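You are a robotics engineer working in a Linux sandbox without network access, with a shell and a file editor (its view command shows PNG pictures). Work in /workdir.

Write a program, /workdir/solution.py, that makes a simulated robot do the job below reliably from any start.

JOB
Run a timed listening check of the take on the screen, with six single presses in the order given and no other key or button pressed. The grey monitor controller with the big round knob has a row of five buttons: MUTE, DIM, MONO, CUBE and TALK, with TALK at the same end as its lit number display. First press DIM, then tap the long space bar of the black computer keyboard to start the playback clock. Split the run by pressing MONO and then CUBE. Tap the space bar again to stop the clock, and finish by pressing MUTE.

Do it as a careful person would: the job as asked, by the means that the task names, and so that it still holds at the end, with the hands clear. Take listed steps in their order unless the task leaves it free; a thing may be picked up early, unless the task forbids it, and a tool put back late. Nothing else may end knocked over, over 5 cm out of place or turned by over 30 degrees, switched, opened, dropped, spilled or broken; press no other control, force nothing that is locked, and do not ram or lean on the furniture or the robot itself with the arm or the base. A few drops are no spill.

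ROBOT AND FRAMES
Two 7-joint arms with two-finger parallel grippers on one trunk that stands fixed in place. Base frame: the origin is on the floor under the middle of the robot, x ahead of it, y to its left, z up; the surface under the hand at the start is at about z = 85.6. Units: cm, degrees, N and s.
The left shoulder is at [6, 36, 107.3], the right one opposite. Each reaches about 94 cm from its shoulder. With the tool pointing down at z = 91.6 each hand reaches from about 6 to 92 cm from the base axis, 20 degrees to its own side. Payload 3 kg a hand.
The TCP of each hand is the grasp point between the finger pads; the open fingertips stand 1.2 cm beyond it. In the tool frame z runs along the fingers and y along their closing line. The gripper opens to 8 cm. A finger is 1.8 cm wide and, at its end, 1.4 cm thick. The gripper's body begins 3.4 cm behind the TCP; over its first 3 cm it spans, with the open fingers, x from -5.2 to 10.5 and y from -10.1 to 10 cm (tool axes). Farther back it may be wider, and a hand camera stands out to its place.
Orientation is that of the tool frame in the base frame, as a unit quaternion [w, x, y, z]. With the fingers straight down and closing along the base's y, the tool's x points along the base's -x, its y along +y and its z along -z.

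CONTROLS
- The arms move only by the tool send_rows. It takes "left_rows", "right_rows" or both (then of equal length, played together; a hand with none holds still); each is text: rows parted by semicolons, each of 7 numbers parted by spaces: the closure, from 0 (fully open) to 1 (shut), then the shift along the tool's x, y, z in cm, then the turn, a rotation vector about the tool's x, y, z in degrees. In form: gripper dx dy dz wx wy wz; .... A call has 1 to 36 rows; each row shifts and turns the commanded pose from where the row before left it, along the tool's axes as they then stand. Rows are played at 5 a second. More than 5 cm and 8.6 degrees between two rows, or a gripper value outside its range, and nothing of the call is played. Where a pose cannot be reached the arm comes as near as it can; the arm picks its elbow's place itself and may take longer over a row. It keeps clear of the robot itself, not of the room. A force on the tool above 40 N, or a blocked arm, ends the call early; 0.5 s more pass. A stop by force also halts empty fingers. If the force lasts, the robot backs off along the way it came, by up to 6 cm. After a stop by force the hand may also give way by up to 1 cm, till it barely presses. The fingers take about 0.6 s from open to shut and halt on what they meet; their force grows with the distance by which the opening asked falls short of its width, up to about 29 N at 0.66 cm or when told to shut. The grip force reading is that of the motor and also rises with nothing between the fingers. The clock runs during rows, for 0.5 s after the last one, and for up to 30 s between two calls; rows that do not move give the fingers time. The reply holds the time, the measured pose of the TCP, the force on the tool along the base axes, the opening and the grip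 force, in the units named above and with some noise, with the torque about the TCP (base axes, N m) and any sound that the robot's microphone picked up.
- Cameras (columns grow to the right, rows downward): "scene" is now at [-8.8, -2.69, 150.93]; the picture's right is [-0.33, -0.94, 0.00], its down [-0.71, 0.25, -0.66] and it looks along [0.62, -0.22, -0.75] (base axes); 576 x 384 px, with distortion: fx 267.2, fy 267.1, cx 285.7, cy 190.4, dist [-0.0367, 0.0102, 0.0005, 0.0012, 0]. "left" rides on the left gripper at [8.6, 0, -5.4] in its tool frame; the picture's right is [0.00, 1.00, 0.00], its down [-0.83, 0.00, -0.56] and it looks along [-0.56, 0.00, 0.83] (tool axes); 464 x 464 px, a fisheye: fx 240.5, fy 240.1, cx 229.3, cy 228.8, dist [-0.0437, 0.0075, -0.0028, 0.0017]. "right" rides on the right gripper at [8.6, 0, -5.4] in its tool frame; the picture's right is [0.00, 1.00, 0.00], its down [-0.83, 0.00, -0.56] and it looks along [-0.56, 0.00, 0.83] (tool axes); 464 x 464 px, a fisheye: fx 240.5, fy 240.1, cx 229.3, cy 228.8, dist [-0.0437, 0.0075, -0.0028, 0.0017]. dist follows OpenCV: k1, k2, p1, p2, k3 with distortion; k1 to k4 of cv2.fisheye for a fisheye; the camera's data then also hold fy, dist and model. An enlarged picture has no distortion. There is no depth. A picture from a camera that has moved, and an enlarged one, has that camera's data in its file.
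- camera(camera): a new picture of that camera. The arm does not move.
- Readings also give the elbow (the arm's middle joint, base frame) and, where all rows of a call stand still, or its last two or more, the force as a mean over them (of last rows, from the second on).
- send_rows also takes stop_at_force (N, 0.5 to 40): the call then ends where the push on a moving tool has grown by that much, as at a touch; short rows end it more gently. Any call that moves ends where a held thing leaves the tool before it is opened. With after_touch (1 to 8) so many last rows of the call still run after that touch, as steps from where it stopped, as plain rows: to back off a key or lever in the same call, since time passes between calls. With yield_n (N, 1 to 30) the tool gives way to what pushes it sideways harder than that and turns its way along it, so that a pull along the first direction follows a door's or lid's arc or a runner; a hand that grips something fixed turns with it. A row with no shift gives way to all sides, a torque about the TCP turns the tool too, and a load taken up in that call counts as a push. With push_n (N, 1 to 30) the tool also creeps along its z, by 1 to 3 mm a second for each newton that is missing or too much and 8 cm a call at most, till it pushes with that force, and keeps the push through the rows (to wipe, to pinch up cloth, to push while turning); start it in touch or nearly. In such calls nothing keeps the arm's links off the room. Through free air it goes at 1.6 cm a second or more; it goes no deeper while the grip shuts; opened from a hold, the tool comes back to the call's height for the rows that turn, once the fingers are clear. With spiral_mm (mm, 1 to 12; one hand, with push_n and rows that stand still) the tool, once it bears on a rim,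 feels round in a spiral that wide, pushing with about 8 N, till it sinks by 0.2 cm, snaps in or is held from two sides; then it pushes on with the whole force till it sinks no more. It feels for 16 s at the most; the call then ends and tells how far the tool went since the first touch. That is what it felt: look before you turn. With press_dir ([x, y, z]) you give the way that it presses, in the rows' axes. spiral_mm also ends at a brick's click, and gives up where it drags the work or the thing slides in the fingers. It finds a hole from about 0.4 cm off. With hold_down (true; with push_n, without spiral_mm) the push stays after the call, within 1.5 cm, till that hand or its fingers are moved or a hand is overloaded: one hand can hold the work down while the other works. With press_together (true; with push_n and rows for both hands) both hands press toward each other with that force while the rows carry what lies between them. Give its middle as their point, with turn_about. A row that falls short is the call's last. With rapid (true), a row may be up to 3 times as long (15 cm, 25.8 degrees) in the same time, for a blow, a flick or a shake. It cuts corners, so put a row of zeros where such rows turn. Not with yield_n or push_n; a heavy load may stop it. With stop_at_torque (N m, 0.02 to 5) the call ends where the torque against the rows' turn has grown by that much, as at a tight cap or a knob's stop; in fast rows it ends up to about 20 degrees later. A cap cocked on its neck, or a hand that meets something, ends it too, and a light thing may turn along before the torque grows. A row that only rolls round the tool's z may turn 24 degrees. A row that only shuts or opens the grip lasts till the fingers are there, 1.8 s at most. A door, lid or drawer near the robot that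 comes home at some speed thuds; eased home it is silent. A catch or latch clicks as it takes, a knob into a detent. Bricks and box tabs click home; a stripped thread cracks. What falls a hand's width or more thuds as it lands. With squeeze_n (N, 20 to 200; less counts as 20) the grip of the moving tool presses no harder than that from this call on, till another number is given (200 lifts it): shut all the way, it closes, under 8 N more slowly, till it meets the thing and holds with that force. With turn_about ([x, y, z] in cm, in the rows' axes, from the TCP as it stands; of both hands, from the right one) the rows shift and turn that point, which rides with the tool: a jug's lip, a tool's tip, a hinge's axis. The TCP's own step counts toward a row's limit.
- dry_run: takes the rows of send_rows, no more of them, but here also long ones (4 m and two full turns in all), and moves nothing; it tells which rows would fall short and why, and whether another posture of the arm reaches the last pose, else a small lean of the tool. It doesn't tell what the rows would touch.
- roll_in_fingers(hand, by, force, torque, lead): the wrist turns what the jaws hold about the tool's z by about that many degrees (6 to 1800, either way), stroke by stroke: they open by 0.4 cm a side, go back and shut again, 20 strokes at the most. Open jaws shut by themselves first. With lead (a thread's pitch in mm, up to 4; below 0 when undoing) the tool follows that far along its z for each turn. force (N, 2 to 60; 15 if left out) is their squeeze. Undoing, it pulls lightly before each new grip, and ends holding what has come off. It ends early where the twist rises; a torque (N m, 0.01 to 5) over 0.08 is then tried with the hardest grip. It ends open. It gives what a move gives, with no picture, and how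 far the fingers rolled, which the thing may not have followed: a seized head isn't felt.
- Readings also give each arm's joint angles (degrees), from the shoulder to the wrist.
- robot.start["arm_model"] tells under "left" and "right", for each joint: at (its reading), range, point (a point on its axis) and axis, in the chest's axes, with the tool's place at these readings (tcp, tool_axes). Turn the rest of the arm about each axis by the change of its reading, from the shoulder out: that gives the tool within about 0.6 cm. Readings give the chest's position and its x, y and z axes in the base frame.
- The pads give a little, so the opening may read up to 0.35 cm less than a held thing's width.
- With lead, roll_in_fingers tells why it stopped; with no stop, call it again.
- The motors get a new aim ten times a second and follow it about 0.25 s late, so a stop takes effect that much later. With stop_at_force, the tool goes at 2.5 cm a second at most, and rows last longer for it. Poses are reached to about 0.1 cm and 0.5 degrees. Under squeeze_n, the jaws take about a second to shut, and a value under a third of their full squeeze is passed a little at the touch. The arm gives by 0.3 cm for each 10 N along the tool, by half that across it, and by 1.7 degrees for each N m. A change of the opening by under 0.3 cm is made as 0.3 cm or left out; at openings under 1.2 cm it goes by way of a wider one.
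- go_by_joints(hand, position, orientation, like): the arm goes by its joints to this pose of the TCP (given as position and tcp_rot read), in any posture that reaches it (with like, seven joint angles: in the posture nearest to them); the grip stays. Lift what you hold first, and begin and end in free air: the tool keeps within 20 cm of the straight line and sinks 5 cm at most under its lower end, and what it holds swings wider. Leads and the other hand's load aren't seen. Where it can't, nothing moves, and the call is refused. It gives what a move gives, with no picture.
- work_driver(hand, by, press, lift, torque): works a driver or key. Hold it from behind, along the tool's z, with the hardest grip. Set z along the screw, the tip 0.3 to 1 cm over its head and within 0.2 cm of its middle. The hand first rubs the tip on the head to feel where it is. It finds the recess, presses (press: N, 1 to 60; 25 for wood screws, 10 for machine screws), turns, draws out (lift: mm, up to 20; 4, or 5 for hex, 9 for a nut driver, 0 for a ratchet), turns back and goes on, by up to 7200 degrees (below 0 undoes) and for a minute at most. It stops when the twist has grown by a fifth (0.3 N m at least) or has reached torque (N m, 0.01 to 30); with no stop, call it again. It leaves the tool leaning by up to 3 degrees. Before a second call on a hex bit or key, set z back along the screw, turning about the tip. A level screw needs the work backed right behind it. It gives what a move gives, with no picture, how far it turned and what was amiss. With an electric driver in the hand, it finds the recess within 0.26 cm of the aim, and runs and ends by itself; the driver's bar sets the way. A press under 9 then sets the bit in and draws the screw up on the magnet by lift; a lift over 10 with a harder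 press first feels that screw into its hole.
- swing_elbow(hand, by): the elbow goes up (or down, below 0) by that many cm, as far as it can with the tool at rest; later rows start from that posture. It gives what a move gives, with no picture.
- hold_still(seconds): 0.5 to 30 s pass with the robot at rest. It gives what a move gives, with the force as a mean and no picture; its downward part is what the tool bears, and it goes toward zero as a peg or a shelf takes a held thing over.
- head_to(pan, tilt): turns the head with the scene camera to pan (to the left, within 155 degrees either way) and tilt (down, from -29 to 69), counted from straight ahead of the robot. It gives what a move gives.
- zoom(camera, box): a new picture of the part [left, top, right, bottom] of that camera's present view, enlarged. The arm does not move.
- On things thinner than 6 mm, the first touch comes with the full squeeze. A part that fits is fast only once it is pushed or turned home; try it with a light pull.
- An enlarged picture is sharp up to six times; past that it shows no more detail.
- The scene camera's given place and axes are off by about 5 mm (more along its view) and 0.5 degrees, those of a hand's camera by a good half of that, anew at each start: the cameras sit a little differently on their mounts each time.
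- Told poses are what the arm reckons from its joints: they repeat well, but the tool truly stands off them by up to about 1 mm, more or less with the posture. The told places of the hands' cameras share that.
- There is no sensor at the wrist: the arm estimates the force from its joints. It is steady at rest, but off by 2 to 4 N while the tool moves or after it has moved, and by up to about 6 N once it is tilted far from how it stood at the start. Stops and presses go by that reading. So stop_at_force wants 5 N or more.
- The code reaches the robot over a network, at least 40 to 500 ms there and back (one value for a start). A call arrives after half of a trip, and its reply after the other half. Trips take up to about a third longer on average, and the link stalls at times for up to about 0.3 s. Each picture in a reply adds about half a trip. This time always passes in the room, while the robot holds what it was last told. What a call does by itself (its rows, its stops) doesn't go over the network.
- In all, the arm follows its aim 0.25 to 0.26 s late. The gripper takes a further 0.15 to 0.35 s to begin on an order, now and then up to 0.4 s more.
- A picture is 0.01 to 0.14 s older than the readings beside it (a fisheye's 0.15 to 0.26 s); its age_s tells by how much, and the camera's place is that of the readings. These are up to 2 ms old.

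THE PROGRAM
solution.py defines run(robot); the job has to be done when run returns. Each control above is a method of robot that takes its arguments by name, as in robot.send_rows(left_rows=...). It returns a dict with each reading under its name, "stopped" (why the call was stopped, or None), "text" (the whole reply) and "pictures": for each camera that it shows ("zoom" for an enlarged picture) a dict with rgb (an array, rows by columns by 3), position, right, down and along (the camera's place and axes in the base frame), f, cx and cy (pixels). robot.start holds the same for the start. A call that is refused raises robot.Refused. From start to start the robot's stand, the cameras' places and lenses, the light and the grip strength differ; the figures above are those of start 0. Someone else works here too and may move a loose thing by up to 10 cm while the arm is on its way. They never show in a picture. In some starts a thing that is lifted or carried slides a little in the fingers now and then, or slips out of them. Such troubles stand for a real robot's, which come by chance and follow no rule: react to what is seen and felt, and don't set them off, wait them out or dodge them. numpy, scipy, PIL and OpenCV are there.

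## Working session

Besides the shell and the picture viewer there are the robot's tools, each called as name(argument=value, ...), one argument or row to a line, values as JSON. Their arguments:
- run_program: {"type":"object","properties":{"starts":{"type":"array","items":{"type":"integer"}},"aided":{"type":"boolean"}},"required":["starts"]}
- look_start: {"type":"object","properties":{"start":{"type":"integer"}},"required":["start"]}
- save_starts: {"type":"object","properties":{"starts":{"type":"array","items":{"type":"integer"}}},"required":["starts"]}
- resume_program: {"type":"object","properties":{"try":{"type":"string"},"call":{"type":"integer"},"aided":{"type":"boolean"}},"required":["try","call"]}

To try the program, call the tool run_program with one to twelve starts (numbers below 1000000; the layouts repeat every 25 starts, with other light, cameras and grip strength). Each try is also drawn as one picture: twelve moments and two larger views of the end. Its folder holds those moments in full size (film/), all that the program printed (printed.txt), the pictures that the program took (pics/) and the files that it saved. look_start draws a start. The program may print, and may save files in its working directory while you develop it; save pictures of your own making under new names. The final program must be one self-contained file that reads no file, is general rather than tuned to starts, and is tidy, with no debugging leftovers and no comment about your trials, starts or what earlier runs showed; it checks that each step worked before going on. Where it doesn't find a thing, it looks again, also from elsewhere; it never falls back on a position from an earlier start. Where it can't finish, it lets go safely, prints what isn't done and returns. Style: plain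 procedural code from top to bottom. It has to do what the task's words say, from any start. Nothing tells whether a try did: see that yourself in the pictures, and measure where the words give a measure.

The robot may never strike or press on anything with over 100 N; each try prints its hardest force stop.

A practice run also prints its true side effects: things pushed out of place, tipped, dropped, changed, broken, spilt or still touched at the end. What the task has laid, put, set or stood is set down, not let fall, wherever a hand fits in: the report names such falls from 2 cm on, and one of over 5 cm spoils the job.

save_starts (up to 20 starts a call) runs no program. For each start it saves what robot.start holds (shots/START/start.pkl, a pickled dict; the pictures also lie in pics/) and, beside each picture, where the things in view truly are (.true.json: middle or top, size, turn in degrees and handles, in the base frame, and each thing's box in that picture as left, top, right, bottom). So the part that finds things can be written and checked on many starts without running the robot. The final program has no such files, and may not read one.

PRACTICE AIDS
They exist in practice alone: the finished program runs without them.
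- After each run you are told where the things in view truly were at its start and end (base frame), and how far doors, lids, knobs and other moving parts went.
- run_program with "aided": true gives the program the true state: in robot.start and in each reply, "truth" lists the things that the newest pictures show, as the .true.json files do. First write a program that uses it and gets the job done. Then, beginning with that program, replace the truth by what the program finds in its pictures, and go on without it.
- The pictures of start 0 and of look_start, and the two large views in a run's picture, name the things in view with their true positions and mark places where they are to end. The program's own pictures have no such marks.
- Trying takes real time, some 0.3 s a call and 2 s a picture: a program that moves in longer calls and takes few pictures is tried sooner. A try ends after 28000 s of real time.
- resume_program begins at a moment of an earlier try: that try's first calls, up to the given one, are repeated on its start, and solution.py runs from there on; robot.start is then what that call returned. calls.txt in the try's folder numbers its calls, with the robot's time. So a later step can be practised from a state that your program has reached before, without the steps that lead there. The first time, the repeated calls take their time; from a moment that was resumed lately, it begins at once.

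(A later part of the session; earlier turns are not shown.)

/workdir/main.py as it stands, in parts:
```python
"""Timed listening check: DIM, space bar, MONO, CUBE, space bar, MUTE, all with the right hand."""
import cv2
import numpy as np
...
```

run_program(
  starts=[0,1,2,3,4,5,6,7,8,9],
  aided=true,
)

```text
start 0: the program ran to its end; ended at 3189 s after 3701 calls; force stops 0; side effects: none; picture: runs/034_start0/film.png
truly, at the start (base frame, cm): dim button middle [36.7, 6.3, 89.4], slid to -0.0 (shut 0.0, open 0.2); Space key middle [53.7, -24.0, 87.3], slid to -0.0 (shut 0.0, open 0.3); mono button middle [36.7, 3.9, 89.4], slid to -0.0 (shut 0.0, open 0.2); cube button middle [36.7, 1.5, 89.4], slid to -0.0 (shut 0.0, open 0.2); mute button middle [36.7, 8.7, 89.4], slid to -0.0 (shut 0.0, open 0.2); upper equaliser input knob middle [74.5, -15.5, 109.4], turned to 0.0 degrees (shut -135.0, open 135.0); power sequencer amp button middle [75.2, 20.6, 108.8], slid to -0.0 (shut 0.0, open 0.2); power sequencer valve button middle [75.2, 22.7, 108.8], slid to -0.0 (shut 0.0, open 0.2); upper equaliser gain knob middle [74.5, -23.7, 109.5], turned to -68.0 degrees (shut -135.0, open 135.0); power sequencer rack button middle [75.2, 24.8, 108.8], slid to -0.0 (shut 0.0, open 0.2); upper equaliser line button middle [75.2, -18.5, 108.8], slid to -0.0 (shut 0.0, open 0.2); upper equaliser phase button middle [75.2, -20.2, 108.8], slid to -0.0 (shut 0.0, open 0.2); power sequencer desk button middle [75.2, 26.9, 108.8], slid to -0.0 (shut 0.0, open 0.2); lower equaliser input knob middle [74.5, -15.5, 105.2], turned to -68.0 degrees (shut -135.0, open 135.0); lower equaliser gain knob middle [74.5, -23.7, 105.1], turned to 0.0 degrees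 (shut -135.0, open 135.0); upper equaliser low knob middle [74.5, -27.7, 109.4], turned to 0.0 degrees (shut -135.0, open 135.0)
truly, at the end (base frame, cm): dim button middle [36.7, 6.3, 89.4], slid to -0.0 (shut 0.0, open 0.2); Space key middle [53.7, -24.0, 87.3], slid to -0.0 (shut 0.0, open 0.3); mono button middle [36.7, 3.9, 89.4], slid to -0.0 (shut 0.0, open 0.2); cube button middle [36.7, 1.5, 89.4], slid to -0.0 (shut 0.0, open 0.2); mute button middle [36.7, 8.7, 89.4], slid to -0.0 (shut 0.0, open 0.2); main volume knob middle [42.8, 4.3, 91.2], turned to -68.0 degrees (shut -135.0, open 135.0); talk button middle [36.7, -0.9, 89.4], slid to -0.0 (shut 0.0, open 0.2); monitor controller middle [42.1, 3.9, 88.5], turned -90.0 degrees; pick tin middle [42.5, 19.5, 86.7], turned -90.0 degrees; guitar pick middle [39.0, 46.7, 85.7], turned 10.0 degrees; front valve middle [60.5, 44.3, 94.7], turned -90.0 degrees; spare valve middle [51.3, 32.7, 91.7], turned -86.0 degrees; valve stand middle [51.5, 30.0, 87.0], turned -86.0 degrees; Ctrl key middle [53.4, -12.3, 87.3], slid to -0.0 (shut 0.0, open 0.3); valve amplifier middle [65.0, 47.1, 92.1], turned -90.0 degrees; Fn key middle [53.4, -14.6, 87.3], slid to -0.0 (shut 0.0, open 0.3)
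truly, parts that move: dim button slides from 0 (shut) to 2 (open) mm: -0 at the start, -0 to 2 on the way, -0 at the end; Space key slides from 0 (shut) to 3 (open) mm: -0 at the start, -0 to 3 on the way, -0 at the end; mono button slides from 0 (shut) to 2 (open) mm: -0 at the start, -0 to 2 on the way, -0 at the end; cube button slides from 0 (shut) to 2 (open) mm: -0 at the start, -0 to 2 on the way, -0 at the end; mute button slides from 0 (shut) to 2 (open) mm: -0 at the start, -0 to 2 on the way, -0 at the end; upper equaliser input knob turns from -135 (shut) to 135 (open) degrees: 0 at the start, 0 to 0 on the way, 0 at the end; power sequencer amp button slides from 0 (shut) to 2 (open) mm: -0 at the start, -0 to -0 on the way, -0 at the end; power sequencer valve button slides from 0 (shut) to 2 (open) mm: -0 at the start, -0 to -0 on the way, -0 at the end
1210 1002 15

start 1: the program ran to its end; ended at 3858 s after 3692 calls; force stops 0; side effects: none; picture: runs/034_start1/film.png
truly, at the start (base frame, cm): dim button middle [41.7, 11.3, 89.4], slid to -0.0 (shut 0.0, open 0.2); Space key middle [58.7, -19.0, 87.3], slid to -0.0 (shut 0.0, open 0.3); mono button middle [41.7, 8.9, 89.4], slid to -0.0 (shut 0.0, open 0.2); cube button middle [41.7, 6.5, 89.4], slid to -0.0 (shut 0.0, open 0.2); mute button middle [41.7, 13.7, 89.4], slid to -0.0 (shut 0.0, open 0.2); upper equaliser input knob middle [79.5, -10.5, 109.4], turned to 0.0 degrees (shut -135.0, open 135.0); upper equaliser gain knob middle [79.5, -18.7, 109.5], turned to -68.0 degrees (shut -135.0, open 135.0); upper equaliser phase button middle [80.2, -15.2, 108.8], slid to -0.0 (shut 0.0, open 0.2); upper equaliser line button middle [80.2, -13.5, 108.8],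 slid to -0.0 (shut 0.0, open 0.2); upper equaliser low knob middle [79.5, -22.7, 109.4], turned to 0.0 degrees (shut -135.0, open 135.0); lower equaliser input knob middle [79.5, -10.5, 105.2], turned to -68.0 degrees (shut -135.0, open 135.0); lower equaliser gain knob middle [79.5, -18.7, 105.1], turned to 0.0 degrees (shut -135.0, open 135.0); lower equaliser phase button middle [80.2, -15.2, 104.6], slid to -0.0 (shut 0.0, open 0.2); lower equaliser low knob middle [79.5, -22.7, 105.1], turned to 68.0 degrees (shut -135.0, open 135.0); upper equaliser mid knob middle [79.5, -26.7, 109.4], turned to 0.0 degrees (shut -135.0, open 135.0); main volume knob middle [47.9, 9.3, 91.2], turned to -68.0 degrees (shut -135.0, open 135.0)
truly, at the end (base frame, cm): dim button middle [41.7, 11.3, 89.4], slid to -0.0 (shut 0.0, open 0.2); Space key middle [58.7, -19.0, 87.3], slid to -0.0 (shut 0.0, open 0.3); mono button middle [41.7, 8.9, 89.4], slid to -0.0 (shut 0.0, open 0.2); cube button middle [41.7, 6.5, 89.4], slid to -0.0 (shut 0.0, open 0.2); mute button middle [41.7, 13.7, 89.4], slid to -0.0 (shut 0.0, open 0.2); main volume knob middle [47.8, 9.3, 91.2], turned to -68.0 degrees (shut -135.0, open 135.0); talk button middle [41.7, 4.1, 89.4], slid to -0.0 (shut 0.0, open 0.2); monitor controller middle [47.1, 8.9, 88.5], turned -90.0 degrees; pick tin middle [47.5, 24.5, 86.7], turned -90.0 degrees; guitar pick middle [44.0, 51.7, 85.7], turned 10.0 degrees; spare valve middle [56.3, 37.7, 91.7], turned -86.0 degrees; front valve middle [65.5, 49.3, 94.7], turned -90.0 degrees; valve stand middle [56.5, 35.0, 87.0], turned -86.0 degrees; Ctrl key middle [58.4, -7.3, 87.3], slid to -0.0 (shut 0.0, open 0.3); Fn key middle [58.4, -9.6, 87.3], slid to -0.0 (shut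 0.0, open 0.3); Shift key middle [60.3, -8.1, 87.3], slid to -0.0 (shut 0.0, open 0.3)
truly, parts that move: dim button slides from 0 (shut) to 2 (open) mm: -0 at the start, -0 to 2 on the way, -0 at the end; Space key slides from 0 (shut) to 3 (open) mm: -0 at the start, -0 to 3 on the way, -0 at the end; mono button slides from 0 (shut) to 2 (open) mm: -0 at the start, -0 to 2 on the way, -0 at the end; cube button slides from 0 (shut) to 2 (open) mm: -0 at the start, -0 to 2 on the way, -0 at the end; mute button slides from 0 (shut) to 2 (open) mm: -0 at the start, -0 to 2 on the way, -0 at the end; upper equaliser input knob turns from -135 (shut) to 135 (open) degrees: 0 at the start, 0 to 0 on the way, 0 at the end; upper equaliser gain knob turns from -135 (shut) to 135 (open) degrees: -68 at the start, -68 to -68 on the way, -68 at the end; upper equaliser phase button slides from 0 (shut) to 2 (open) mm: -0 at the start, -0 to -0 on the way, -0 at the end
1210 957 9

start 2: the program ran to its end; ended at 3322 s after 3686 calls; force stops 0; side effects: none; picture: runs/034_start2/film.png
truly, at the start (base frame, cm): dim button middle [36.7, 11.3, 89.4], slid to -0.0 (shut 0.0, open 0.2); Space key middle [53.7, -19.0, 87.3], slid to -0.0 (shut 0.0, open 0.3); mono button middle [36.7, 8.9, 89.4], slid to -0.0 (shut 0.0, open 0.2); cube button middle [36.7, 6.5, 89.4], slid to -0.0 (shut 0.0, open 0.2); mute button middle [36.7, 13.7, 89.4], slid to -0.0 (shut 0.0, open 0.2); power sequencer valve button middle [75.2, 27.8, 108.8], slid to -0.0 (shut 0.0, open 0.2); power sequencer rack button middle [75.2, 29.9, 108.8], slid to -0.0 (shut 0.0, open 0.2); power sequencer amp button middle [75.2, 25.7, 108.8], slid to -0.0 (shut 0.0,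 open 0.2); power sequencer desk button middle [75.2, 32.0, 108.8], slid to -0.0 (shut 0.0, open 0.2); power sequencer main button middle [75.2, 34.1, 108.8], slid to -0.0 (shut 0.0, open 0.2); audio interface pad button middle [75.2, 33.0, 105.7], slid to -0.0 (shut 0.0, open 0.2); audio interface tone button middle [75.2, 34.7, 105.7], slid to -0.0 (shut 0.0, open 0.2); audio interface meter button middle [75.2, 33.0, 103.8], slid to -0.0 (shut 0.0, open 0.2); audio interface link button middle [75.2, 34.7, 103.8], slid to -0.0 (shut 0.0, open 0.2); audio interface gain knob middle [74.5, 37.4, 105.0], turned to 0.0 degrees (shut -135.0, open 135.0); upper preamp trim knob middle [74.5, 34.0, 100.3], turned to 0.0 degrees (shut -135.0, open 135.0)
truly, at the end (base frame, cm): dim button middle [36.7, 11.3, 89.4], slid to -0.0 (shut 0.0, open 0.2); Space key middle [53.7, -19.0, 87.3], slid to -0.0 (shut 0.0, open 0.3); mono button middle [36.7, 8.9, 89.4], slid to -0.0 (shut 0.0, open 0.2); cube button middle [36.7, 6.5, 89.4], slid to -0.0 (shut 0.0, open 0.2); mute button middle [36.7, 13.7, 89.4], slid to -0.0 (shut 0.0, open 0.2); main volume knob middle [42.8, 9.3, 91.2], turned to -68.0 degrees (shut -135.0, open 135.0); talk button middle [36.7, 4.1, 89.4], slid to -0.0 (shut 0.0, open 0.2); monitor controller middle [42.1, 8.9, 88.5], turned -90.0 degrees; pick tin middle [42.5, 24.5, 86.7], turned -90.0 degrees; spare valve middle [51.3, 37.7, 91.7], turned -86.0 degrees; guitar pick middle [39.0, 51.7, 85.7], turned 10.0 degrees; front valve middle [60.5, 49.3, 94.7], turned -90.0 degrees; valve stand middle [51.5, 35.0, 87.0], turned -86.0 degrees; Ctrl key middle [53.4, -7.2, 87.3], slid to -0.0 (shut 0.0, open 0.3); valve amplifier volume knob middle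 [62.5, 44.7, 88.4], turned to -135.0 degrees (shut -135.0, open 135.0); valve amplifier middle [65.0, 52.1, 92.1], turned -90.0 degrees
truly, parts that move: dim button slides from 0 (shut) to 2 (open) mm: -0 at the start, -0 to 2 on the way, -0 at the end; Space key slides from 0 (shut) to 3 (open) mm: -0 at the start, -0 to 3 on the way, -0 at the end; mono button slides from 0 (shut) to 2 (open) mm: -0 at the start, -0 to 2 on the way, -0 at the end; cube button slides from 0 (shut) to 2 (open) mm: -0 at the start, -0 to 2 on the way, -0 at the end; mute button slides from 0 (shut) to 2 (open) mm: -0 at the start, -0 to 2 on the way, -0 at the end; power sequencer valve button slides from 0 (shut) to 2 (open) mm: -0 at the start, -0 to -0 on the way, -0 at the end; power sequencer rack button slides from 0 (shut) to 2 (open) mm: -0 at the start, -0 to -0 on the way, -0 at the end; power sequencer amp button slides from 0 (shut) to 2 (open) mm: -0 at the start, -0 to -0 on the way, -0 at the end
1210 974 11

start 3: the program ran to its end; ended at 3451 s after 3675 calls; force stops 0; side effects: none; picture: runs/034_start3/film.png
truly, at the start (base frame, cm): dim button middle [36.7, 6.3, 89.4], slid to -0.0 (shut 0.0, open 0.2); Space key middle [53.7, -24.0, 87.3], slid to -0.0 (shut 0.0, open 0.3); mono button middle [36.7, 3.9, 89.4], slid to -0.0 (shut 0.0, open 0.2); cube button middle [36.7, 1.5, 89.4], slid to -0.0 (shut 0.0, open 0.2); mute button middle [36.7, 8.7, 89.4], slid to -0.0 (shut 0.0, open 0.2); power sequencer rack button middle [75.2, 24.8, 108.8], slid to -0.0 (shut 0.0, open 0.2); power sequencer desk button middle [75.2, 26.9, 108.8], slid to -0.0 (shut 0.0, open 0.2); power sequencer valve button middle [75.2, 22.7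, 108.8], slid to -0.0 (shut 0.0, open 0.2); power sequencer main button middle [75.2, 29.0, 108.8], slid to -0.0 (shut 0.0, open 0.2); audio interface pad button middle [75.2, 27.9, 105.7], slid to -0.0 (shut 0.0, open 0.2); power sequencer amp button middle [75.2, 20.6, 108.8], slid to -0.0 (shut 0.0, open 0.2); audio interface tone button middle [75.2, 29.6, 105.7], slid to -0.0 (shut 0.0, open 0.2); audio interface meter button middle [75.2, 27.9, 103.8], slid to -0.0 (shut 0.0, open 0.2); audio interface link button middle [75.2, 29.6, 103.8], slid to -0.0 (shut 0.0, open 0.2); audio interface gain knob middle [74.5, 32.4, 105.0], turned to 0.0 degrees (shut -135.0, open 135.0); upper preamp trim knob middle [74.5, 29.0, 100.3], turned to 0.0 degrees (shut -135.0, open 135.0)
truly, at the end (base frame, cm): dim button middle [36.7, 6.3, 89.4], slid to -0.0 (shut 0.0, open 0.2); Space key middle [53.7, -24.0, 87.3], slid to -0.0 (shut 0.0, open 0.3); mono button middle [36.7, 3.9, 89.4], slid to -0.0 (shut 0.0, open 0.2); cube button middle [36.7, 1.5, 89.4], slid to -0.0 (shut 0.0, open 0.2); mute button middle [36.7, 8.7, 89.4], slid to -0.0 (shut 0.0, open 0.2); main volume knob middle [42.8, 4.3, 91.2], turned to -68.0 degrees (shut -135.0, open 135.0); talk button middle [36.7, -0.9, 89.4], slid to -0.0 (shut 0.0, open 0.2); monitor controller middle [42.1, 3.9, 88.5], turned -90.0 degrees; pick tin middle [42.5, 19.5, 86.7], turned -90.0 degrees; guitar pick middle [39.0, 46.7, 85.7], turned 10.0 degrees; front valve middle [60.5, 44.3, 94.7], turned -90.0 degrees; spare valve middle [51.3, 32.7, 91.7], turned -86.0 degrees; valve stand middle [51.5, 30.0, 87.0], turned -86.0 degrees; Ctrl key middle [53.4, -12.3, 87.3], slid to -0.0 (shut 0.0, open 0.3); valve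 amplifier middle [65.0, 47.1, 92.1], turned -90.0 degrees; rear valve middle [68.5, 44.3, 94.7], turned -90.0 degrees
truly, parts that move: dim button slides from 0 (shut) to 2 (open) mm: -0 at the start, -0 to 2 on the way, -0 at the end; Space key slides from 0 (shut) to 3 (open) mm: -0 at the start, -0 to 3 on the way, -0 at the end; mono button slides from 0 (shut) to 2 (open) mm: -0 at the start, -0 to 2 on the way, -0 at the end; cube button slides from 0 (shut) to 2 (open) mm: -0 at the start, -0 to 2 on the way, -0 at the end; mute button slides from 0 (shut) to 2 (open) mm: -0 at the start, -0 to 2 on the way, -0 at the end; power sequencer rack button slides from 0 (shut) to 2 (open) mm: -0 at the start, -0 to -0 on the way, -0 at the end; power sequencer desk button slides from 0 (shut) to 2 (open) mm: -0 at the start, -0 to -0 on the way, -0 at the end; power sequencer valve button slides from 0 (shut) to 2 (open) mm: -0 at the start, -0 to -0 on the way, -0 at the end
1210 953 15

start 4: the program ran to its end; ended at 3323 s after 3715 calls; force stops 0; side effects: none; picture: runs/034_start4/film.png
truly, at the start (base frame, cm): dim button middle [41.7, 11.3, 89.4], slid to -0.0 (shut 0.0, open 0.2); Space key middle [58.7, -19.0, 87.3], slid to -0.0 (shut 0.0, open 0.3); mono button middle [41.7, 8.9, 89.4], slid to -0.0 (shut 0.0, open 0.2); cube button middle [41.7, 6.5, 89.4], slid to -0.0 (shut 0.0, open 0.2); mute button middle [41.7, 13.7, 89.4], slid to -0.0 (shut 0.0, open 0.2); spare valve middle [56.3, 37.7, 91.7], turned -86.0 degrees; valve stand middle [56.5, 35.0, 87.0], turned -86.0 degrees; power sequencer desk button middle [80.2, 31.9, 108.8], slid to -0.0 (shut 0.0, open 0.2); power sequencer rack button middle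 [80.2, 29.8, 108.8], slid to -0.0 (shut 0.0, open 0.2); power sequencer main button middle [80.2, 34.0, 108.8], slid to -0.0 (shut 0.0, open 0.2); power sequencer valve button middle [80.2, 27.7, 108.8], slid to -0.0 (shut 0.0, open 0.2); audio interface pad button middle [80.2, 32.9, 105.7], slid to -0.0 (shut 0.0, open 0.2); power sequencer amp button middle [80.2, 25.6, 108.8], slid to -0.0 (shut 0.0, open 0.2); audio interface tone button middle [80.2, 34.6, 105.7], slid to -0.0 (shut 0.0, open 0.2); audio interface gain knob middle [79.5, 37.4, 105.0], turned to 0.0 degrees (shut -135.0, open 135.0); audio interface meter button middle [80.2, 32.9, 103.8], slid to -0.0 (shut 0.0, open 0.2)
truly, at the end (base frame, cm): dim button middle [41.7, 11.3, 89.4], slid to -0.0 (shut 0.0, open 0.2); Space key middle [58.7, -19.0, 87.3], slid to -0.0 (shut 0.0, open 0.3); mono button middle [41.7, 8.9, 89.4], slid to -0.0 (shut 0.0, open 0.2); cube button middle [41.7, 6.5, 89.4], slid to -0.0 (shut 0.0, open 0.2); mute button middle [41.7, 13.7, 89.4], slid to -0.0 (shut 0.0, open 0.2); main volume knob middle [47.8, 9.3, 91.2], turned to -68.0 degrees (shut -135.0, open 135.0); talk button middle [41.7, 4.1, 89.4], slid to -0.0 (shut 0.0, open 0.2); monitor controller middle [47.1, 8.9, 88.5], turned -90.0 degrees; pick tin middle [47.5, 24.5, 86.7], turned -90.0 degrees; guitar pick middle [44.0, 51.7, 85.7], turned 10.0 degrees; spare valve middle [56.3, 37.7, 91.7], turned -86.0 degrees; front valve middle [65.5, 49.3, 94.7], turned -90.0 degrees; valve stand middle [56.5, 35.0, 87.0], turned -86.0 degrees; Ctrl key middle [58.4, -7.3, 87.3], slid to -0.0 (shut 0.0, open 0.3); Fn key middle [58.4, -9.6, 87.3], slid to -0.0 (shut 0.0, open 0.3); Shift key middle [60.3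, -8.1, 87.3], slid to -0.0 (shut 0.0, open 0.3)
truly, parts that move: dim button slides from 0 (shut) to 2 (open) mm: -0 at the start, -0 to 2 on the way, -0 at the end; Space key slides from 0 (shut) to 3 (open) mm: -0 at the start, -0 to 3 on the way, -0 at the end; mono button slides from 0 (shut) to 2 (open) mm: -0 at the start, -0 to 2 on the way, -0 at the end; cube button slides from 0 (shut) to 2 (open) mm: -0 at the start, -0 to 2 on the way, -0 at the end; mute button slides from 0 (shut) to 2 (open) mm: -0 at the start, -0 to 2 on the way, -0 at the end; power sequencer desk button slides from 0 (shut) to 2 (open) mm: -0 at the start, -0 to -0 on the way, -0 at the end; power sequencer rack button slides from 0 (shut) to 2 (open) mm: -0 at the start, -0 to -0 on the way, -0 at the end; power sequencer main button slides from 0 (shut) to 2 (open) mm: -0 at the start, -0 to -0 on the way, -0 at the end
1210 983 4

start 5: the program ran to its end; ended at 3717 s after 3723 calls; force stops 0; side effects: none; picture: runs/034_start5/film.png
truly, at the start (base frame, cm): dim button middle [36.7, 11.3, 89.4], slid to -0.0 (shut 0.0, open 0.2); Space key middle [53.7, -19.0, 87.3], slid to -0.0 (shut 0.0, open 0.3); mono button middle [36.7, 8.9, 89.4], slid to -0.0 (shut 0.0, open 0.2); cube button middle [36.7, 6.5, 89.4], slid to -0.0 (shut 0.0, open 0.2); mute button middle [36.7, 13.7, 89.4], slid to -0.0 (shut 0.0, open 0.2); upper equaliser low knob middle [74.5, -22.7, 109.4], turned to 0.0 degrees (shut -135.0, open 135.0); upper equaliser mid knob middle [74.5, -26.7, 109.4], turned to 0.0 degrees (shut -135.0, open 135.0); upper equaliser gain knob middle [74.5, -18.7, 109.5], turned to -68.0 degrees (shut -135.0, open 135.0); lower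 equaliser low knob middle [74.5, -22.7, 105.1], turned to 68.0 degrees (shut -135.0, open 135.0); lower equaliser mid knob middle [74.5, -26.7, 105.1], turned to 0.0 degrees (shut -135.0, open 135.0); lower equaliser gain knob middle [74.5, -18.7, 105.1], turned to 0.0 degrees (shut -135.0, open 135.0); upper equaliser high knob middle [74.5, -30.7, 109.4], turned to 0.0 degrees (shut -135.0, open 135.0); lower equaliser high knob middle [74.5, -30.7, 105.2], turned to -68.0 degrees (shut -135.0, open 135.0); upper equaliser phase button middle [75.2, -15.2, 108.8], slid to -0.0 (shut 0.0, open 0.2); compressor link button middle [75.2, -23.8, 100.6], slid to -0.0 (shut 0.0, open 0.2); left compressor output knob middle [74.5, -19.8, 100.6], turned to 40.0 degrees (shut -135.0, open 135.0)
truly, at the end (base frame, cm): dim button middle [36.7, 11.3, 89.4], slid to -0.0 (shut 0.0, open 0.2); Space key middle [53.7, -19.0, 87.3], slid to -0.0 (shut 0.0, open 0.3); mono button middle [36.7, 8.9, 89.4], slid to -0.0 (shut 0.0, open 0.2); cube button middle [36.7, 6.5, 89.4], slid to -0.0 (shut 0.0, open 0.2); mute button middle [36.7, 13.7, 89.4], slid to -0.0 (shut 0.0, open 0.2); main volume knob middle [42.8, 9.3, 91.2], turned to -68.0 degrees (shut -135.0, open 135.0); talk button middle [36.7, 4.1, 89.4], slid to -0.0 (shut 0.0, open 0.2); monitor controller middle [42.1, 8.9, 88.5], turned -90.0 degrees; pick tin middle [42.5, 24.5, 86.7], turned -90.0 degrees; spare valve middle [51.3, 37.7, 91.7], turned -86.0 degrees; guitar pick middle [39.0, 51.7, 85.7], turned 10.0 degrees; front valve middle [60.5, 49.3, 94.7], turned -90.0 degrees; valve stand middle [51.5, 35.0, 87.0], turned -86.0 degrees; Ctrl key middle [53.4, -7.3, 87.3], slid to -0.0 (shut 0.0, open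 0.3); valve amplifier volume knob middle [62.5, 44.7, 88.4], turned to -135.0 degrees (shut -135.0, open 135.0); valve amplifier middle [65.0, 52.1, 92.1], turned -90.0 degrees
truly, parts that move: dim button slides from 0 (shut) to 2 (open) mm: -0 at the start, -0 to 2 on the way, -0 at the end; Space key slides from 0 (shut) to 3 (open) mm: -0 at the start, -0 to 3 on the way, -0 at the end; mono button slides from 0 (shut) to 2 (open) mm: -0 at the start, -0 to 2 on the way, -0 at the end; cube button slides from 0 (shut) to 2 (open) mm: -0 at the start, -0 to 2 on the way, -0 at the end; mute button slides from 0 (shut) to 2 (open) mm: -0 at the start, -0 to 2 on the way, -0 at the end; upper equaliser low knob turns from -135 (shut) to 135 (open) degrees: 0 at the start, 0 to 0 on the way, 0 at the end; upper equaliser mid knob turns from -135 (shut) to 135 (open) degrees: 0 at the start, 0 to 0 on the way, 0 at the end; upper equaliser gain knob turns from -135 (shut) to 135 (open) degrees: -68 at the start, -68 to -68 on the way, -68 at the end
1210 997 8

start 6: the program ran to its end; ended at 3678 s after 3666 calls; force stops 0; side effects: none; picture: runs/034_start6/film.png
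truly, at the start (base frame, cm): dim button middle [36.7, 6.3, 89.4], slid to -0.0 (shut 0.0, open 0.2); Space key middle [53.7, -24.0, 87.3], slid to -0.0 (shut 0.0, open 0.3); mono button middle [36.7, 3.9, 89.4], slid to -0.0 (shut 0.0, open 0.2); cube button middle [36.7, 1.5, 89.4], slid to -0.0 (shut 0.0, open 0.2); mute button middle [36.7, 8.7, 89.4], slid to -0.0 (shut 0.0, open 0.2); power sequencer main button middle [75.2, 29.1, 108.8], slid to -0.0 (shut 0.0, open 0.2); power sequencer desk button middle [75.2, 27.0, 108.8], slid to -0.0 (shut 0.0, open 0.2); power sequencer rack button middle [75.2, 24.9, 108.8], slid to -0.0 (shut 0.0, open 0.2); power sequencer valve button middle [75.2, 22.8, 108.8], slid to -0.0 (shut 0.0, open 0.2); audio interface pad button middle [75.2, 28.0, 105.7], slid to -0.0 (shut 0.0, open 0.2); audio interface tone button middle [75.2, 29.7, 105.7], slid to -0.0 (shut 0.0, open 0.2); audio interface gain knob middle [74.5, 32.4, 105.0], turned to 0.0 degrees (shut -135.0, open 135.0); power sequencer amp button middle [75.2, 20.6, 108.8], slid to -0.0 (shut 0.0, open 0.2); audio interface meter button middle [75.2, 28.0, 103.8], slid to -0.0 (shut 0.0, open 0.2); audio interface link button middle [75.2, 29.7, 103.8], slid to -0.0 (shut 0.0, open 0.2); upper equaliser gain knob middle [74.5, -23.7, 109.5], turned to -68.0 degrees (shut -135.0, open 135.0)
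truly, at the end (base frame, cm): dim button middle [36.7, 6.3, 89.4], slid to -0.0 (shut 0.0, open 0.2); Space key middle [53.7, -24.0, 87.3], slid to -0.0 (shut 0.0, open 0.3); mono button middle [36.7, 3.9, 89.4], slid to -0.0 (shut 0.0, open 0.2); cube button middle [36.7, 1.5, 89.4], slid to -0.0 (shut 0.0, open 0.2); mute button middle [36.7, 8.7, 89.4], slid to -0.0 (shut 0.0, open 0.2); main volume knob middle [42.8, 4.3, 91.2], turned to -68.0 degrees (shut -135.0, open 135.0); talk button middle [36.7, -0.9, 89.4], slid to -0.0 (shut 0.0, open 0.2); monitor controller middle [42.1, 3.9, 88.5], turned -90.0 degrees; pick tin middle [42.5, 19.5, 86.7], turned -90.0 degrees; guitar pick middle [39.0, 46.7, 85.7], turned 10.0 degrees; front valve middle [60.5, 44.3, 94.7], turned -90.0 degrees; spare valve middle [51.3, 32.7, 91.7], turned -86.0 degrees; valve stand middle [51.5, 30.0, 87.0], turned -86.0 degrees; Ctrl key middle [53.4, -12.2, 87.3], slid to -0.0 (shut 0.0, open 0.3); valve amplifier middle [65.0, 47.1, 92.1], turned -90.0 degrees; Fn key middle [53.4, -14.6, 87.3], slid to -0.0 (shut 0.0, open 0.3)
truly, parts that move: dim button slides from 0 (shut) to 2 (open) mm: -0 at the start, -0 to 2 on the way, -0 at the end; Space key slides from 0 (shut) to 3 (open) mm: -0 at the start, -0 to 3 on the way, -0 at the end; mono button slides from 0 (shut) to 2 (open) mm: -0 at the start, -0 to 2 on the way, -0 at the end; cube button slides from 0 (shut) to 2 (open) mm: -0 at the start, -0 to 2 on the way, -0 at the end; mute button slides from 0 (shut) to 2 (open) mm: -0 at the start, -0 to 2 on the way, -0 at the end; power sequencer main button slides from 0 (shut) to 2 (open) mm: -0 at the start, -0 to -0 on the way, -0 at the end; power sequencer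 desk button slides from 0 (shut) to 2 (open) mm: -0 at the start, -0 to -0 on the way, -0 at the end; power sequencer rack button slides from 0 (shut) to 2 (open) mm: -0 at the start, -0 to -0 on the way, -0 at the end
1210 961 17

start 7: the program ran to its end; ended at 4460 s after 3710 calls; force stops 0; side effects: none; picture: runs/034_start7/film.png
truly, at the start (base frame, cm): dim button middle [41.7, 11.3, 89.4], slid to -0.0 (shut 0.0, open 0.2); Space key middle [58.7, -19.0, 87.3], slid to -0.0 (shut 0.0, open 0.3); mono button middle [41.7, 8.9, 89.4], slid to -0.0 (shut 0.0, open 0.2); cube button middle [41.7, 6.5, 89.4], slid to -0.0 (shut 0.0, open 0.2); mute button middle [41.7, 13.7, 89.4], slid to -0.0 (shut 0.0, open 0.2); spare valve middle [56.3, 37.7, 91.7], turned -86.0 degrees; power sequencer desk button middle [80.2, 31.9, 108.8], slid to -0.0 (shut 0.0, open 0.2); power sequencer rack button middle [80.2, 29.8, 108.8], slid to -0.0 (shut 0.0, open 0.2); power sequencer main button middle [80.2, 34.0, 108.8], slid to -0.0 (shut 0.0, open 0.2); power sequencer valve button middle [80.2, 27.7, 108.8], slid to -0.0 (shut 0.0, open 0.2); audio interface pad button middle [80.2, 32.9, 105.7], slid to -0.0 (shut 0.0, open 0.2); audio interface tone button middle [80.2, 34.6, 105.7], slid to -0.0 (shut 0.0, open 0.2); valve stand middle [56.5, 35.0, 87.0], turned -86.0 degrees; audio interface gain knob middle [79.5, 37.4, 105.0], turned to 0.0 degrees (shut -135.0, open 135.0); power sequencer amp button middle [80.2, 25.6, 108.8], slid to -0.0 (shut 0.0, open 0.2); audio interface meter button middle [80.2, 32.9, 103.8], slid to -0.0 (shut 0.0, open 0.2)
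truly, at the end (base frame, cm): dim button middle [41.7, 11.3, 89.4], slid to -0.0 (shut 0.0, open 0.2); Space key middle [58.7, -19.0, 87.3], slid to -0.0 (shut 0.0, open 0.3); mono button middle [41.7, 8.9, 89.4], slid to -0.0 (shut 0.0, open 0.2); cube button middle [41.7, 6.5, 89.4], slid to -0.0 (shut 0.0, open 0.2); mute button middle [41.7, 13.7, 89.4], slid to -0.0 (shut 0.0, open 0.2); main volume knob middle [47.8, 9.3, 91.2], turned to -68.0 degrees (shut -135.0, open 135.0); talk button middle [41.7, 4.1, 89.4], slid to -0.0 (shut 0.0, open 0.2); monitor controller middle [47.1, 8.9, 88.5], turned -90.0 degrees; pick tin middle [47.5, 24.5, 86.7], turned -90.0 degrees; guitar pick middle [44.0, 51.7, 85.7], turned 10.0 degrees; spare valve middle [56.3, 37.7, 91.7], turned -86.0 degrees; front valve middle [65.5, 49.3, 94.7], turned -90.0 degrees; valve stand middle [56.5, 35.0, 87.0], turned -86.0 degrees; Ctrl key middle [58.4, -7.3, 87.3], slid to -0.0 (shut 0.0, open 0.3); Fn key middle [58.4, -9.6, 87.3], slid to -0.0 (shut 0.0, open 0.3); Shift key middle [60.3, -8.1, 87.3], slid to -0.0 (shut 0.0, open 0.3)
truly, parts that move: dim button slides from 0 (shut) to 2 (open) mm: -0 at the start, -0 to 2 on the way, -0 at the end; Space key slides from 0 (shut) to 3 (open) mm: -0 at the start, -0 to 3 on the way, -0 at the end; mono button slides from 0 (shut) to 2 (open) mm: -0 at the start, -0 to 2 on the way, -0 at the end; cube button slides from 0 (shut) to 2 (open) mm: -0 at the start, -0 to 2 on the way, -0 at the end; mute button slides from 0 (shut) to 2 (open) mm: -0 at the start, -0 to 2 on the way, -0 at the end; power sequencer desk button slides from 0 (shut) to 2 (open) mm: -0 at the start, -0 to -0 on the way, -0 at the end; power sequencer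 rack button slides from 0 (shut) to 2 (open) mm: -0 at the start, -0 to -0 on the way, -0 at the end; power sequencer main button slides from 0 (shut) to 2 (open) mm: -0 at the start, -0 to -0 on the way, -0 at the end
1210 1003 6

start 8: the program ran to its end; ended at 4107 s after 3710 calls; force stops 0; side effects: none; picture: runs/034_start8/film.png
truly, at the start (base frame, cm): dim button middle [36.7, 11.3, 89.4], slid to -0.0 (shut 0.0, open 0.2); Space key middle [53.7, -19.0, 87.3], slid to -0.0 (shut 0.0, open 0.3); mono button middle [36.7, 8.9, 89.4], slid to -0.0 (shut 0.0, open 0.2); cube button middle [36.7, 6.5, 89.4], slid to -0.0 (shut 0.0, open 0.2); mute button middle [36.7, 13.7, 89.4], slid to -0.0 (shut 0.0, open 0.2); upper equaliser gain knob middle [74.5, -18.7, 109.5], turned to -68.0 degrees (shut -135.0, open 135.0); upper equaliser phase button middle [75.2, -15.2, 108.8], slid to -0.0 (shut 0.0, open 0.2); upper equaliser low knob middle [74.5, -22.7, 109.4], turned to 0.0 degrees (shut -135.0, open 135.0); upper equaliser line button middle [75.2, -13.5, 108.8], slid to -0.0 (shut 0.0, open 0.2); lower equaliser gain knob middle [74.5, -18.7, 105.1], turned to 0.0 degrees (shut -135.0, open 135.0); upper equaliser input knob middle [74.5, -10.5, 109.4], turned to 0.0 degrees (shut -135.0, open 135.0); lower equaliser low knob middle [74.5, -22.7, 105.1], turned to 68.0 degrees (shut -135.0, open 135.0); lower equaliser phase button middle [75.2, -15.2, 104.6], slid to -0.0 (shut 0.0, open 0.2); upper equaliser mid knob middle [74.5, -26.7, 109.4], turned to 0.0 degrees (shut -135.0, open 135.0); lower equaliser line button middle [75.2, -13.5, 104.6], slid to -0.0 (shut 0.0, open 0.2); lower equaliser input knob middle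 [74.5, -10.5, 105.2], turned to -68.0 degrees (shut -135.0, open 135.0)
truly, at the end (base frame, cm): dim button middle [36.7, 11.3, 89.4], slid to -0.0 (shut 0.0, open 0.2); Space key middle [53.7, -19.0, 87.3], slid to -0.0 (shut 0.0, open 0.3); mono button middle [36.7, 8.9, 89.4], slid to -0.0 (shut 0.0, open 0.2); cube button middle [36.7, 6.5, 89.4], slid to -0.0 (shut 0.0, open 0.2); mute button middle [36.7, 13.7, 89.4], slid to -0.0 (shut 0.0, open 0.2); main volume knob middle [42.8, 9.3, 91.2], turned to -68.0 degrees (shut -135.0, open 135.0); talk button middle [36.7, 4.1, 89.4], slid to -0.0 (shut 0.0, open 0.2); monitor controller middle [42.1, 8.9, 88.5], turned -90.0 degrees; pick tin middle [42.5, 24.5, 86.7], turned -90.0 degrees; spare valve middle [51.3, 37.7, 91.7], turned -86.0 degrees; guitar pick middle [39.0, 51.7, 85.7], turned 10.0 degrees; front valve middle [60.5, 49.3, 94.7], turned -90.0 degrees; valve stand middle [51.5, 35.0, 87.0], turned -86.0 degrees; Ctrl key middle [53.4, -7.3, 87.3], slid to -0.0 (shut 0.0, open 0.3); valve amplifier volume knob middle [62.5, 44.7, 88.4], turned to -135.0 degrees (shut -135.0, open 135.0); valve amplifier middle [65.0, 52.1, 92.1], turned -90.0 degrees
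truly, parts that move: dim button slides from 0 (shut) to 2 (open) mm: -0 at the start, -0 to 2 on the way, -0 at the end; Space key slides from 0 (shut) to 3 (open) mm: -0 at the start, -0 to 3 on the way, -0 at the end; mono button slides from 0 (shut) to 2 (open) mm: -0 at the start, -0 to 2 on the way, -0 at the end; cube button slides from 0 (shut) to 2 (open) mm: -0 at the start, -0 to 2 on the way, -0 at the end; mute button slides from 0 (shut) to 2 (open) mm: -0 at the start, -0 to 2 on the way, -0 at the end; upper equaliser gain knob turns from -135 (shut) to 135 (open) degrees: -68 at the start, -68 to -68 on the way, -68 at the end; upper equaliser phase button slides from 0 (shut) to 2 (open) mm: -0 at the start, -0 to -0 on the way, -0 at the end; upper equaliser low knob turns from -135 (shut) to 135 (open) degrees: 0 at the start, 0 to 0 on the way, 0 at the end
1210 1014 12

start 9: the program ran to its end; ended at 3491 s after 3671 calls; force stops 0; side effects: none; picture: runs/034_start9/film.png
truly, at the start (base frame, cm): dim button middle [36.7, 6.3, 89.4], slid to -0.0 (shut 0.0, open 0.2); Space key middle [53.7, -24.0, 87.3], slid to -0.0 (shut 0.0, open 0.3); mono button middle [36.7, 3.9, 89.4], slid to -0.0 (shut 0.0, open 0.2); cube button middle [36.7, 1.5, 89.4], slid to -0.0 (shut 0.0, open 0.2); mute button middle [36.7, 8.7, 89.4], slid to -0.0 (shut 0.0, open 0.2); upper equaliser gain knob middle [74.5, -23.7, 109.5], turned to -68.0 degrees (shut -135.0, open 135.0); upper equaliser low knob middle [74.5, -27.7, 109.4], turned to 0.0 degrees (shut -135.0, open 135.0); upper equaliser phase button middle [75.2, -20.2, 108.8], slid to -0.0 (shut 0.0, open 0.2); upper equaliser line button middle [75.2, -18.5, 108.8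], slid to -0.0 (shut 0.0, open 0.2); lower equaliser gain knob middle [74.5, -23.7, 105.1], turned to 0.0 degrees (shut -135.0, open 135.0); upper equaliser input knob middle [74.5, -15.5, 109.4], turned to 0.0 degrees (shut -135.0, open 135.0); upper equaliser mid knob middle [74.5, -31.7, 109.4], turned to 0.0 degrees (shut -135.0, open 135.0); lower equaliser low knob middle [74.5, -27.7, 105.1], turned to 68.0 degrees (shut -135.0, open 135.0); lower equaliser input knob middle [74.5, -15.5, 105.2], turned to -68.0 degrees (shut -135.0, open 135.0); lower equaliser mid knob middle [74.5, -31.7, 105.1], turned to 0.0 degrees (shut -135.0, open 135.0); upper equaliser high knob middle [74.5, -35.7, 109.4], turned to 0.0 degrees (shut -135.0, open 135.0)
truly, at the end (base frame, cm): dim button middle [36.7, 6.3, 89.4], slid to -0.0 (shut 0.0, open 0.2); Space key middle [53.7, -24.0, 87.3], slid to -0.0 (shut 0.0, open 0.3); mono button middle [36.7, 3.9, 89.4], slid to -0.0 (shut 0.0, open 0.2); cube button middle [36.7, 1.5, 89.4], slid to -0.0 (shut 0.0, open 0.2); mute button middle [36.7, 8.7, 89.4], slid to -0.0 (shut 0.0, open 0.2); main volume knob middle [42.8, 4.3, 91.2], turned to -68.0 degrees (shut -135.0, open 135.0); talk button middle [36.7, -0.9, 89.4], slid to -0.0 (shut 0.0, open 0.2); monitor controller middle [42.1, 3.9, 88.5], turned -90.0 degrees; pick tin middle [42.5, 19.5, 86.7], turned -90.0 degrees; guitar pick middle [39.0, 46.7, 85.7], turned 10.0 degrees; front valve middle [60.5, 44.3, 94.7], turned -90.0 degrees; spare valve middle [51.3, 32.7, 91.7], turned -86.0 degrees; valve stand middle [51.5, 30.0, 87.0], turned -86.0 degrees; Ctrl key middle [53.4, -12.3, 87.3], slid to -0.0 (shut 0.0, open 0.3); valve amplifier middle [65.0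, 47.1, 92.1], turned -90.0 degrees; Fn key middle [53.4, -14.6, 87.3], slid to -0.0 (shut 0.0, open 0.3)
truly, parts that move: dim button slides from 0 (shut) to 2 (open) mm: -0 at the start, -0 to 2 on the way, -0 at the end; Space key slides from 0 (shut) to 3 (open) mm: -0 at the start, -0 to 3 on the way, -0 at the end; mono button slides from 0 (shut) to 2 (open) mm: -0 at the start, -0 to 2 on the way, -0 at the end; cube button slides from 0 (shut) to 2 (open) mm: -0 at the start, -0 to 2 on the way, -0 at the end; mute button slides from 0 (shut) to 2 (open) mm: -0 at the start, -0 to 2 on the way, -0 at the end; upper equaliser gain knob turns from -135 (shut) to 135 (open) degrees: -68 at the start, -68 to -68 on the way, -68 at the end; upper equaliser low knob turns from -135 (shut) to 135 (open) degrees: 0 at the start, 0 to 0 on the way, 0 at the end; upper equaliser phase button slides from 0 (shut) to 2 (open) mm: -0 at the start, -0 to -0 on the way, -0 at the end
1210 957 15
```

```bash
cd /workdir; cat > an4.py <<'E'
import pickle,glob,sys,numpy as np
F=sorted(glob.glob(sys.argv[1]))
D=[]
for f in F:
    L=pickle.load(open(f,'rb')); D+=L
    print(f,{k:round(float(v),2) for k,v in {(d['name'][:4]+str(int(d['lean']))):d['zero'] for d in L}.items()})
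G=[d for d in D if d.get('click') and not d['next_early']]
for d in G: d['bad']=d['before']==d['after']; d['s']=d['q0'] if d['q0']>0.005 else min(d['d0'],0.0)
def table(S,key,edges):
    out=[]
    for a,b in zip(edges,edges[1:]):
        T=[d for d in S if a<=d[key]+1e-6<b]
        if T: out.append('%.2f:%d/%d'%(a,sum(d['bad'] for d in T),len(T)))
    print('     ',key,' '.join(out))
for bar in (False,True):
  for lean in sorted({d['lean'] for d in G}):
    for size in sorted({d['size'] for d in G}):
        S=[d for d in G if (d['name']=='space bar')==bar and d['lean']==lean and d['size']==size]
        if not S: continue
        print('bar' if bar else 'btn',lean,size,sum(d['bad'] for d in S),len(S))
        table(S,'s',[-1,-.2,-.15,-.1,-.05,0.005,.025,.045,.065,.085,.2])
        table(S,'q1',[0,.095,.115,.135,.155,.175,.195,.25,.295,.4])
E
python an4.py 'runs/034_start*/phase.pkl'
```

```text
runs/034_start0/phase.pkl {'DIM0': -0.15, 'DIM6': -0.12, 'MONO0': -0.12, 'MONO6': -0.11, 'spac0': -0.18, 'CUBE0': -0.11, 'CUBE6': -0.06, 'MUTE0': -0.13, 'MUTE6': -0.13}
runs/034_start1/phase.pkl {'DIM0': -0.01, 'DIM6': -0.01, 'MONO0': -0.01, 'MONO6': 0.0, 'spac0': -0.09, 'CUBE0': -0.01, 'CUBE6': -0.02, 'MUTE0': -0.02, 'MUTE6': -0.0}
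runs/034_start2/phase.pkl {'DIM0': 0.03, 'DIM6': 0.03, 'MONO0': 0.05, 'MONO6': 0.04, 'spac0': 0.05, 'CUBE0': 0.02, 'CUBE6': 0.05, 'MUTE0': 0.03, 'MUTE6': 0.05}
runs/034_start3/phase.pkl {'DIM0': 0.01, 'DIM6': 0.01, 'MONO0': 0.01, 'MONO6': 0.01, 'spac0': -0.03, 'CUBE0': -0.02, 'CUBE6': -0.01, 'MUTE0': 0.01, 'MUTE6': -0.01}
runs/034_start4/phase.pkl {'DIM0': -0.04, 'DIM6': -0.02, 'MONO0': -0.02, 'MONO6': -0.03, 'spac0': -0.1, 'CUBE0': -0.05, 'CUBE6': -0.04, 'MUTE0': -0.03, 'MUTE6': -0.04}
runs/034_start5/phase.pkl {'DIM0': 0.01, 'DIM6': 0.0, 'MONO0': 0.01, 'MONO6': -0.0, 'spac0': -0.19, 'CUBE0': 0.01, 'CUBE6': -0.01, 'MUTE0': -0.01, 'MUTE6': 0.01}
runs/034_start6/phase.pkl {'DIM0': -0.05, 'DIM6': -0.05, 'MONO0': -0.06, 'MONO6': -0.06, 'spac0': -0.07, 'CUBE0': -0.08, 'CUBE6': -0.06, 'MUTE0': -0.03, 'MUTE6': -0.05}
runs/034_start7/phase.pkl {'DIM0': -0.0, 'DIM6': -0.03, 'MONO0': -0.02, 'MONO6': -0.02, 'spac0': -0.13, 'CUBE0': -0.02, 'CUBE6': -0.02, 'MUTE0': -0.02, 'MUTE6': -0.02}
runs/034_start8/phase.pkl {'DIM0': -0.01, 'DIM6': 0.01, 'MONO0': 0.02, 'MONO6': 0.0, 'spac0': -0.15, 'CUBE0': -0.01, 'CUBE6': -0.01, 'MUTE0': 0.02, 'MUTE6': -0.0}
runs/034_start9/phase.pkl {'DIM0': -0.01, 'DIM6': -0.04, 'MONO0': -0.02, 'MONO6': -0.04, 'spac0': -0.02, 'CUBE0': -0.03, 'CUBE6': -0.04, 'MUTE0': -0.03, 'MUTE6': -0.01}
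btn 0 0.1 17 713
      s -0.05:5/110 0.01:2/180 0.03:6/207 0.04:2/172 0.07:2/44
      q1 0.00:3/186 0.10:8/285 0.12:2/146 0.14:4/61 0.15:0/28 0.17:0/6 0.20:0/1
btn 0 0.2 13 1820
      s -0.20:0/1 -0.15:0/24 -0.10:2/268 -0.05:5/894 0.01:1/245 0.03:2/200 0.04:2/147 0.07:1/41
      q1 0.00:0/206 0.10:2/220 0.12:3/417 0.14:0/283 0.15:5/314 0.17:0/199 0.20:3/181
btn 0 0.3 17 890
      s -1.00:0/16 -0.20:1/78 -0.15:4/158 -0.10:10/201 -0.05:2/314 0.01:0/41 0.03:0/42 0.04:0/36 0.07:0/4
      q1 0.00:2/83 0.10:1/67 0.12:3/92 0.14:2/100 0.15:6/83 0.17:1/84 0.20:2/381
btn 6.4 0.1 8 728
      s -0.10:0/1 -0.05:0/132 0.01:0/181 0.03:6/212 0.04:2/168 0.07:0/34
      q1 0.00:2/223 0.10:0/258 0.12:3/144 0.14:2/70 0.15:0/27 0.17:1/4 0.20:0/2
btn 6.4 0.2 26 1937
      s -0.20:0/3 -0.15:0/41 -0.10:2/260 -0.05:8/1030 0.01:7/258 0.03:7/190 0.04:1/124 0.07:1/31
      q1 0.00:0/215 0.10:1/268 0.12:2/479 0.14:4/304 0.15:9/295 0.17:4/206 0.20:6/170
btn 6.4 0.3 17 917
      s -1.00:1/9 -0.20:1/77 -0.15:2/170 -0.10:6/199 -0.05:5/333 0.01:0/63 0.03:0/34 0.04:1/25 0.07:1/7
      q1 0.00:2/78 0.10:0/82 0.12:1/92 0.14:2/90 0.15:4/87 0.17:1/96 0.20:7/392
bar 0 0.1 5 558
      s -0.05:0/34 0.01:1/60 0.03:3/142 0.04:1/139 0.07:0/104 0.09:0/79
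      q1 0.00:0/1 0.10:0/22 0.12:2/168 0.14:1/161 0.15:2/121 0.17:0/72 0.20:0/13
bar 0 0.2 8 1528
      s -0.15:1/11 -0.10:4/188 -0.05:1/633 0.01:0/213 0.03:0/181 0.04:0/145 0.07:2/88 0.09:0/69
      q1 0.00:2/3 0.10:1/40 0.12:2/138 0.14:1/150 0.15:0/198 0.17:0/256 0.20:0/518 0.25:2/217 0.29:0/8
bar 0 0.3 1 710
      s -1.00:0/9 -0.20:0/55 -0.15:0/119 -0.10:0/155 -0.05:1/207 0.01:0/61 0.03:0/42 0.04:0/29 0.07:0/21 0.09:0/12
      q1 0.00:0/7 0.10:0/6 0.12:0/31 0.14:0/46 0.15:0/60 0.17:0/71 0.20:1/157 0.25:0/186 0.29:0/146
```

```bash
cd /workdir && cat > an5.py <<'E'
import pickle,glob,sys,numpy as np
import matplotlib; matplotlib.use('Agg'); import matplotlib.pyplot as plt
D=[dict(d,f=i) for i,f in enumerate(sorted(glob.glob(sys.argv[1]))) for d in pickle.load(open(f,'rb'))]
G=[d for d in D if d.get('click') and not d['next_early']]
for d in G: d['bad']=d['before']==d['after']
# refine zero per group
from collections import defaultdict
Z=defaultdict(list)
for d in G:
    if 0.05<d['q1']<(0.28 if d['name']=='space bar' else 0.18): Z[d['f'],d['name'],d['lean']].append(d['d1']-d['q1'])
for d in G:
    z=np.median(Z[d['f'],d['name'],d['lean']])
    d['s']=d['q0'] if d['q0']>0.005 else min(d['d0']-z,0.0)
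    d['e']=d['d1']-z if d['q1']>(0.295 if d['name']=='space bar' else 0.195) else d['q1']
rng=np.random.default_rng(0)
fig,ax=plt.subplots(1,3,figsize=(18,7))
for a,(t,sel) in zip(ax,[('btn0',lambda d:d['name']!='space bar' and d['lean']==0),('btn6',lambda d:d['lean']>0),('bar',lambda d:d['name']=='space bar')]):
    S=[d for d in G if sel(d)]
    for bad in (0,1):
        T=[d for d in S if d['bad']==bad]
        j=rng.uniform(-.005,.005,(len(T),2))
        a.scatter([d['s'] for d in T]+j[:,0],[d['e'] for d in T]+j[:,1],s=40 if bad else 3,c=[{.1:'g',.2:'r',.3:'b'}[float(d['size'])] for d in T],alpha=1 if bad else .3,edgecolors='k' if bad else 'none')
    a.set_title(t); a.grid()
plt.tight_layout(); plt.savefig('phase.png',dpi=80)
for k in ('f','name','before'):
    print(k,{v:'%d/%d'%(sum(d['bad'] for d in G if d[k]==v),sum(d[k]==v for d in G)) for v in sorted({d[k] for d in G})})
E
python an5.py 'runs/034_start*/phase.pkl'
```

```text
Traceback (most recent call last):
  File "/workdir/an5.py", line 2, in <module>
    import matplotlib; matplotlib.use('Agg'); import matplotlib.pyplot as plt
    ^^^^^^^^^^^^^^^^^
ModuleNotFoundError: No module named 'matplotlib'
```

View /workdir/phase.png

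```text
The path /workdir/phase.png does not exist. Please provide a valid path.
```

```bash
cd /workdir && python - <<'E'
s=open('an5.py').read()
s=s.replace("import matplotlib; matplotlib.use('Agg'); import matplotlib.pyplot as plt","import cv2")
a=s.index('fig,ax='); b=s.index("for k in ('f'")
s=s[:a]+'''im=np.full((620,1500,3),255,np.uint8)
for i,(t,sel) in enumerate([('btn0',lambda d:d['name']!='space bar' and d['lean']==0),('btn6',lambda d:d['lean']>0),('bar',lambda d:d['name']=='space bar')]):
    P=lambda x,y:(int(i*500+330+x*1300),int(600-(y-0.03)*1600))
    for v in np.arange(-.2,.11,.05): cv2.line(im,P(v,.04),P(v,.39),(220,220,220)); cv2.putText(im,'%.2f'%v,P(v-.015,.025),0,.4,(0,0,0))
    for v in np.arange(.05,.36,.05): cv2.line(im,P(-.23,v),P(.12,v),(220,220,220)); cv2.putText(im,'%.2f'%v,P(-.25,v),0,.4,(0,0,0))
    cv2.putText(im,t,P(-.2,.38),0,.7,(0,0,0))
    for bad in (0,1):
        for d in G:
            if sel(d) and d['bad']==bad:
                j=rng.uniform(-.005,.005,2); c={.1:(0,160,0),.2:(0,0,255),.3:(255,80,0)}[float(d['size'])]
                p=P(d['s']+j[0],d['e']+j[1])
                if bad: cv2.circle(im,p,5,c,-1); cv2.circle(im,p,6,(0,0,0),2)
                else: cv2.circle(im,p,1,tuple(int(255-(255-x)*.5) for x in c),-1)
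cv2.imwrite('phase.png',im)
'''+s[b:]
open('an5.py','w').write(s)
E
python an5.py 'runs/034_start*/phase.pkl'
```

```text
f {0: '15/1002', 1: '9/957', 2: '11/974', 3: '15/953', 4: '4/983', 5: '8/997', 6: '17/961', 7: '6/1003', 8: '12/1014', 9: '15/957'}
name {'CUBE': '35/1791', 'DIM': '22/1725', 'MONO': '24/1777', 'MUTE': '17/1712', 'space bar': '14/2796'}
before {np.False_: '43/4871', np.True_: '69/4930'}
```

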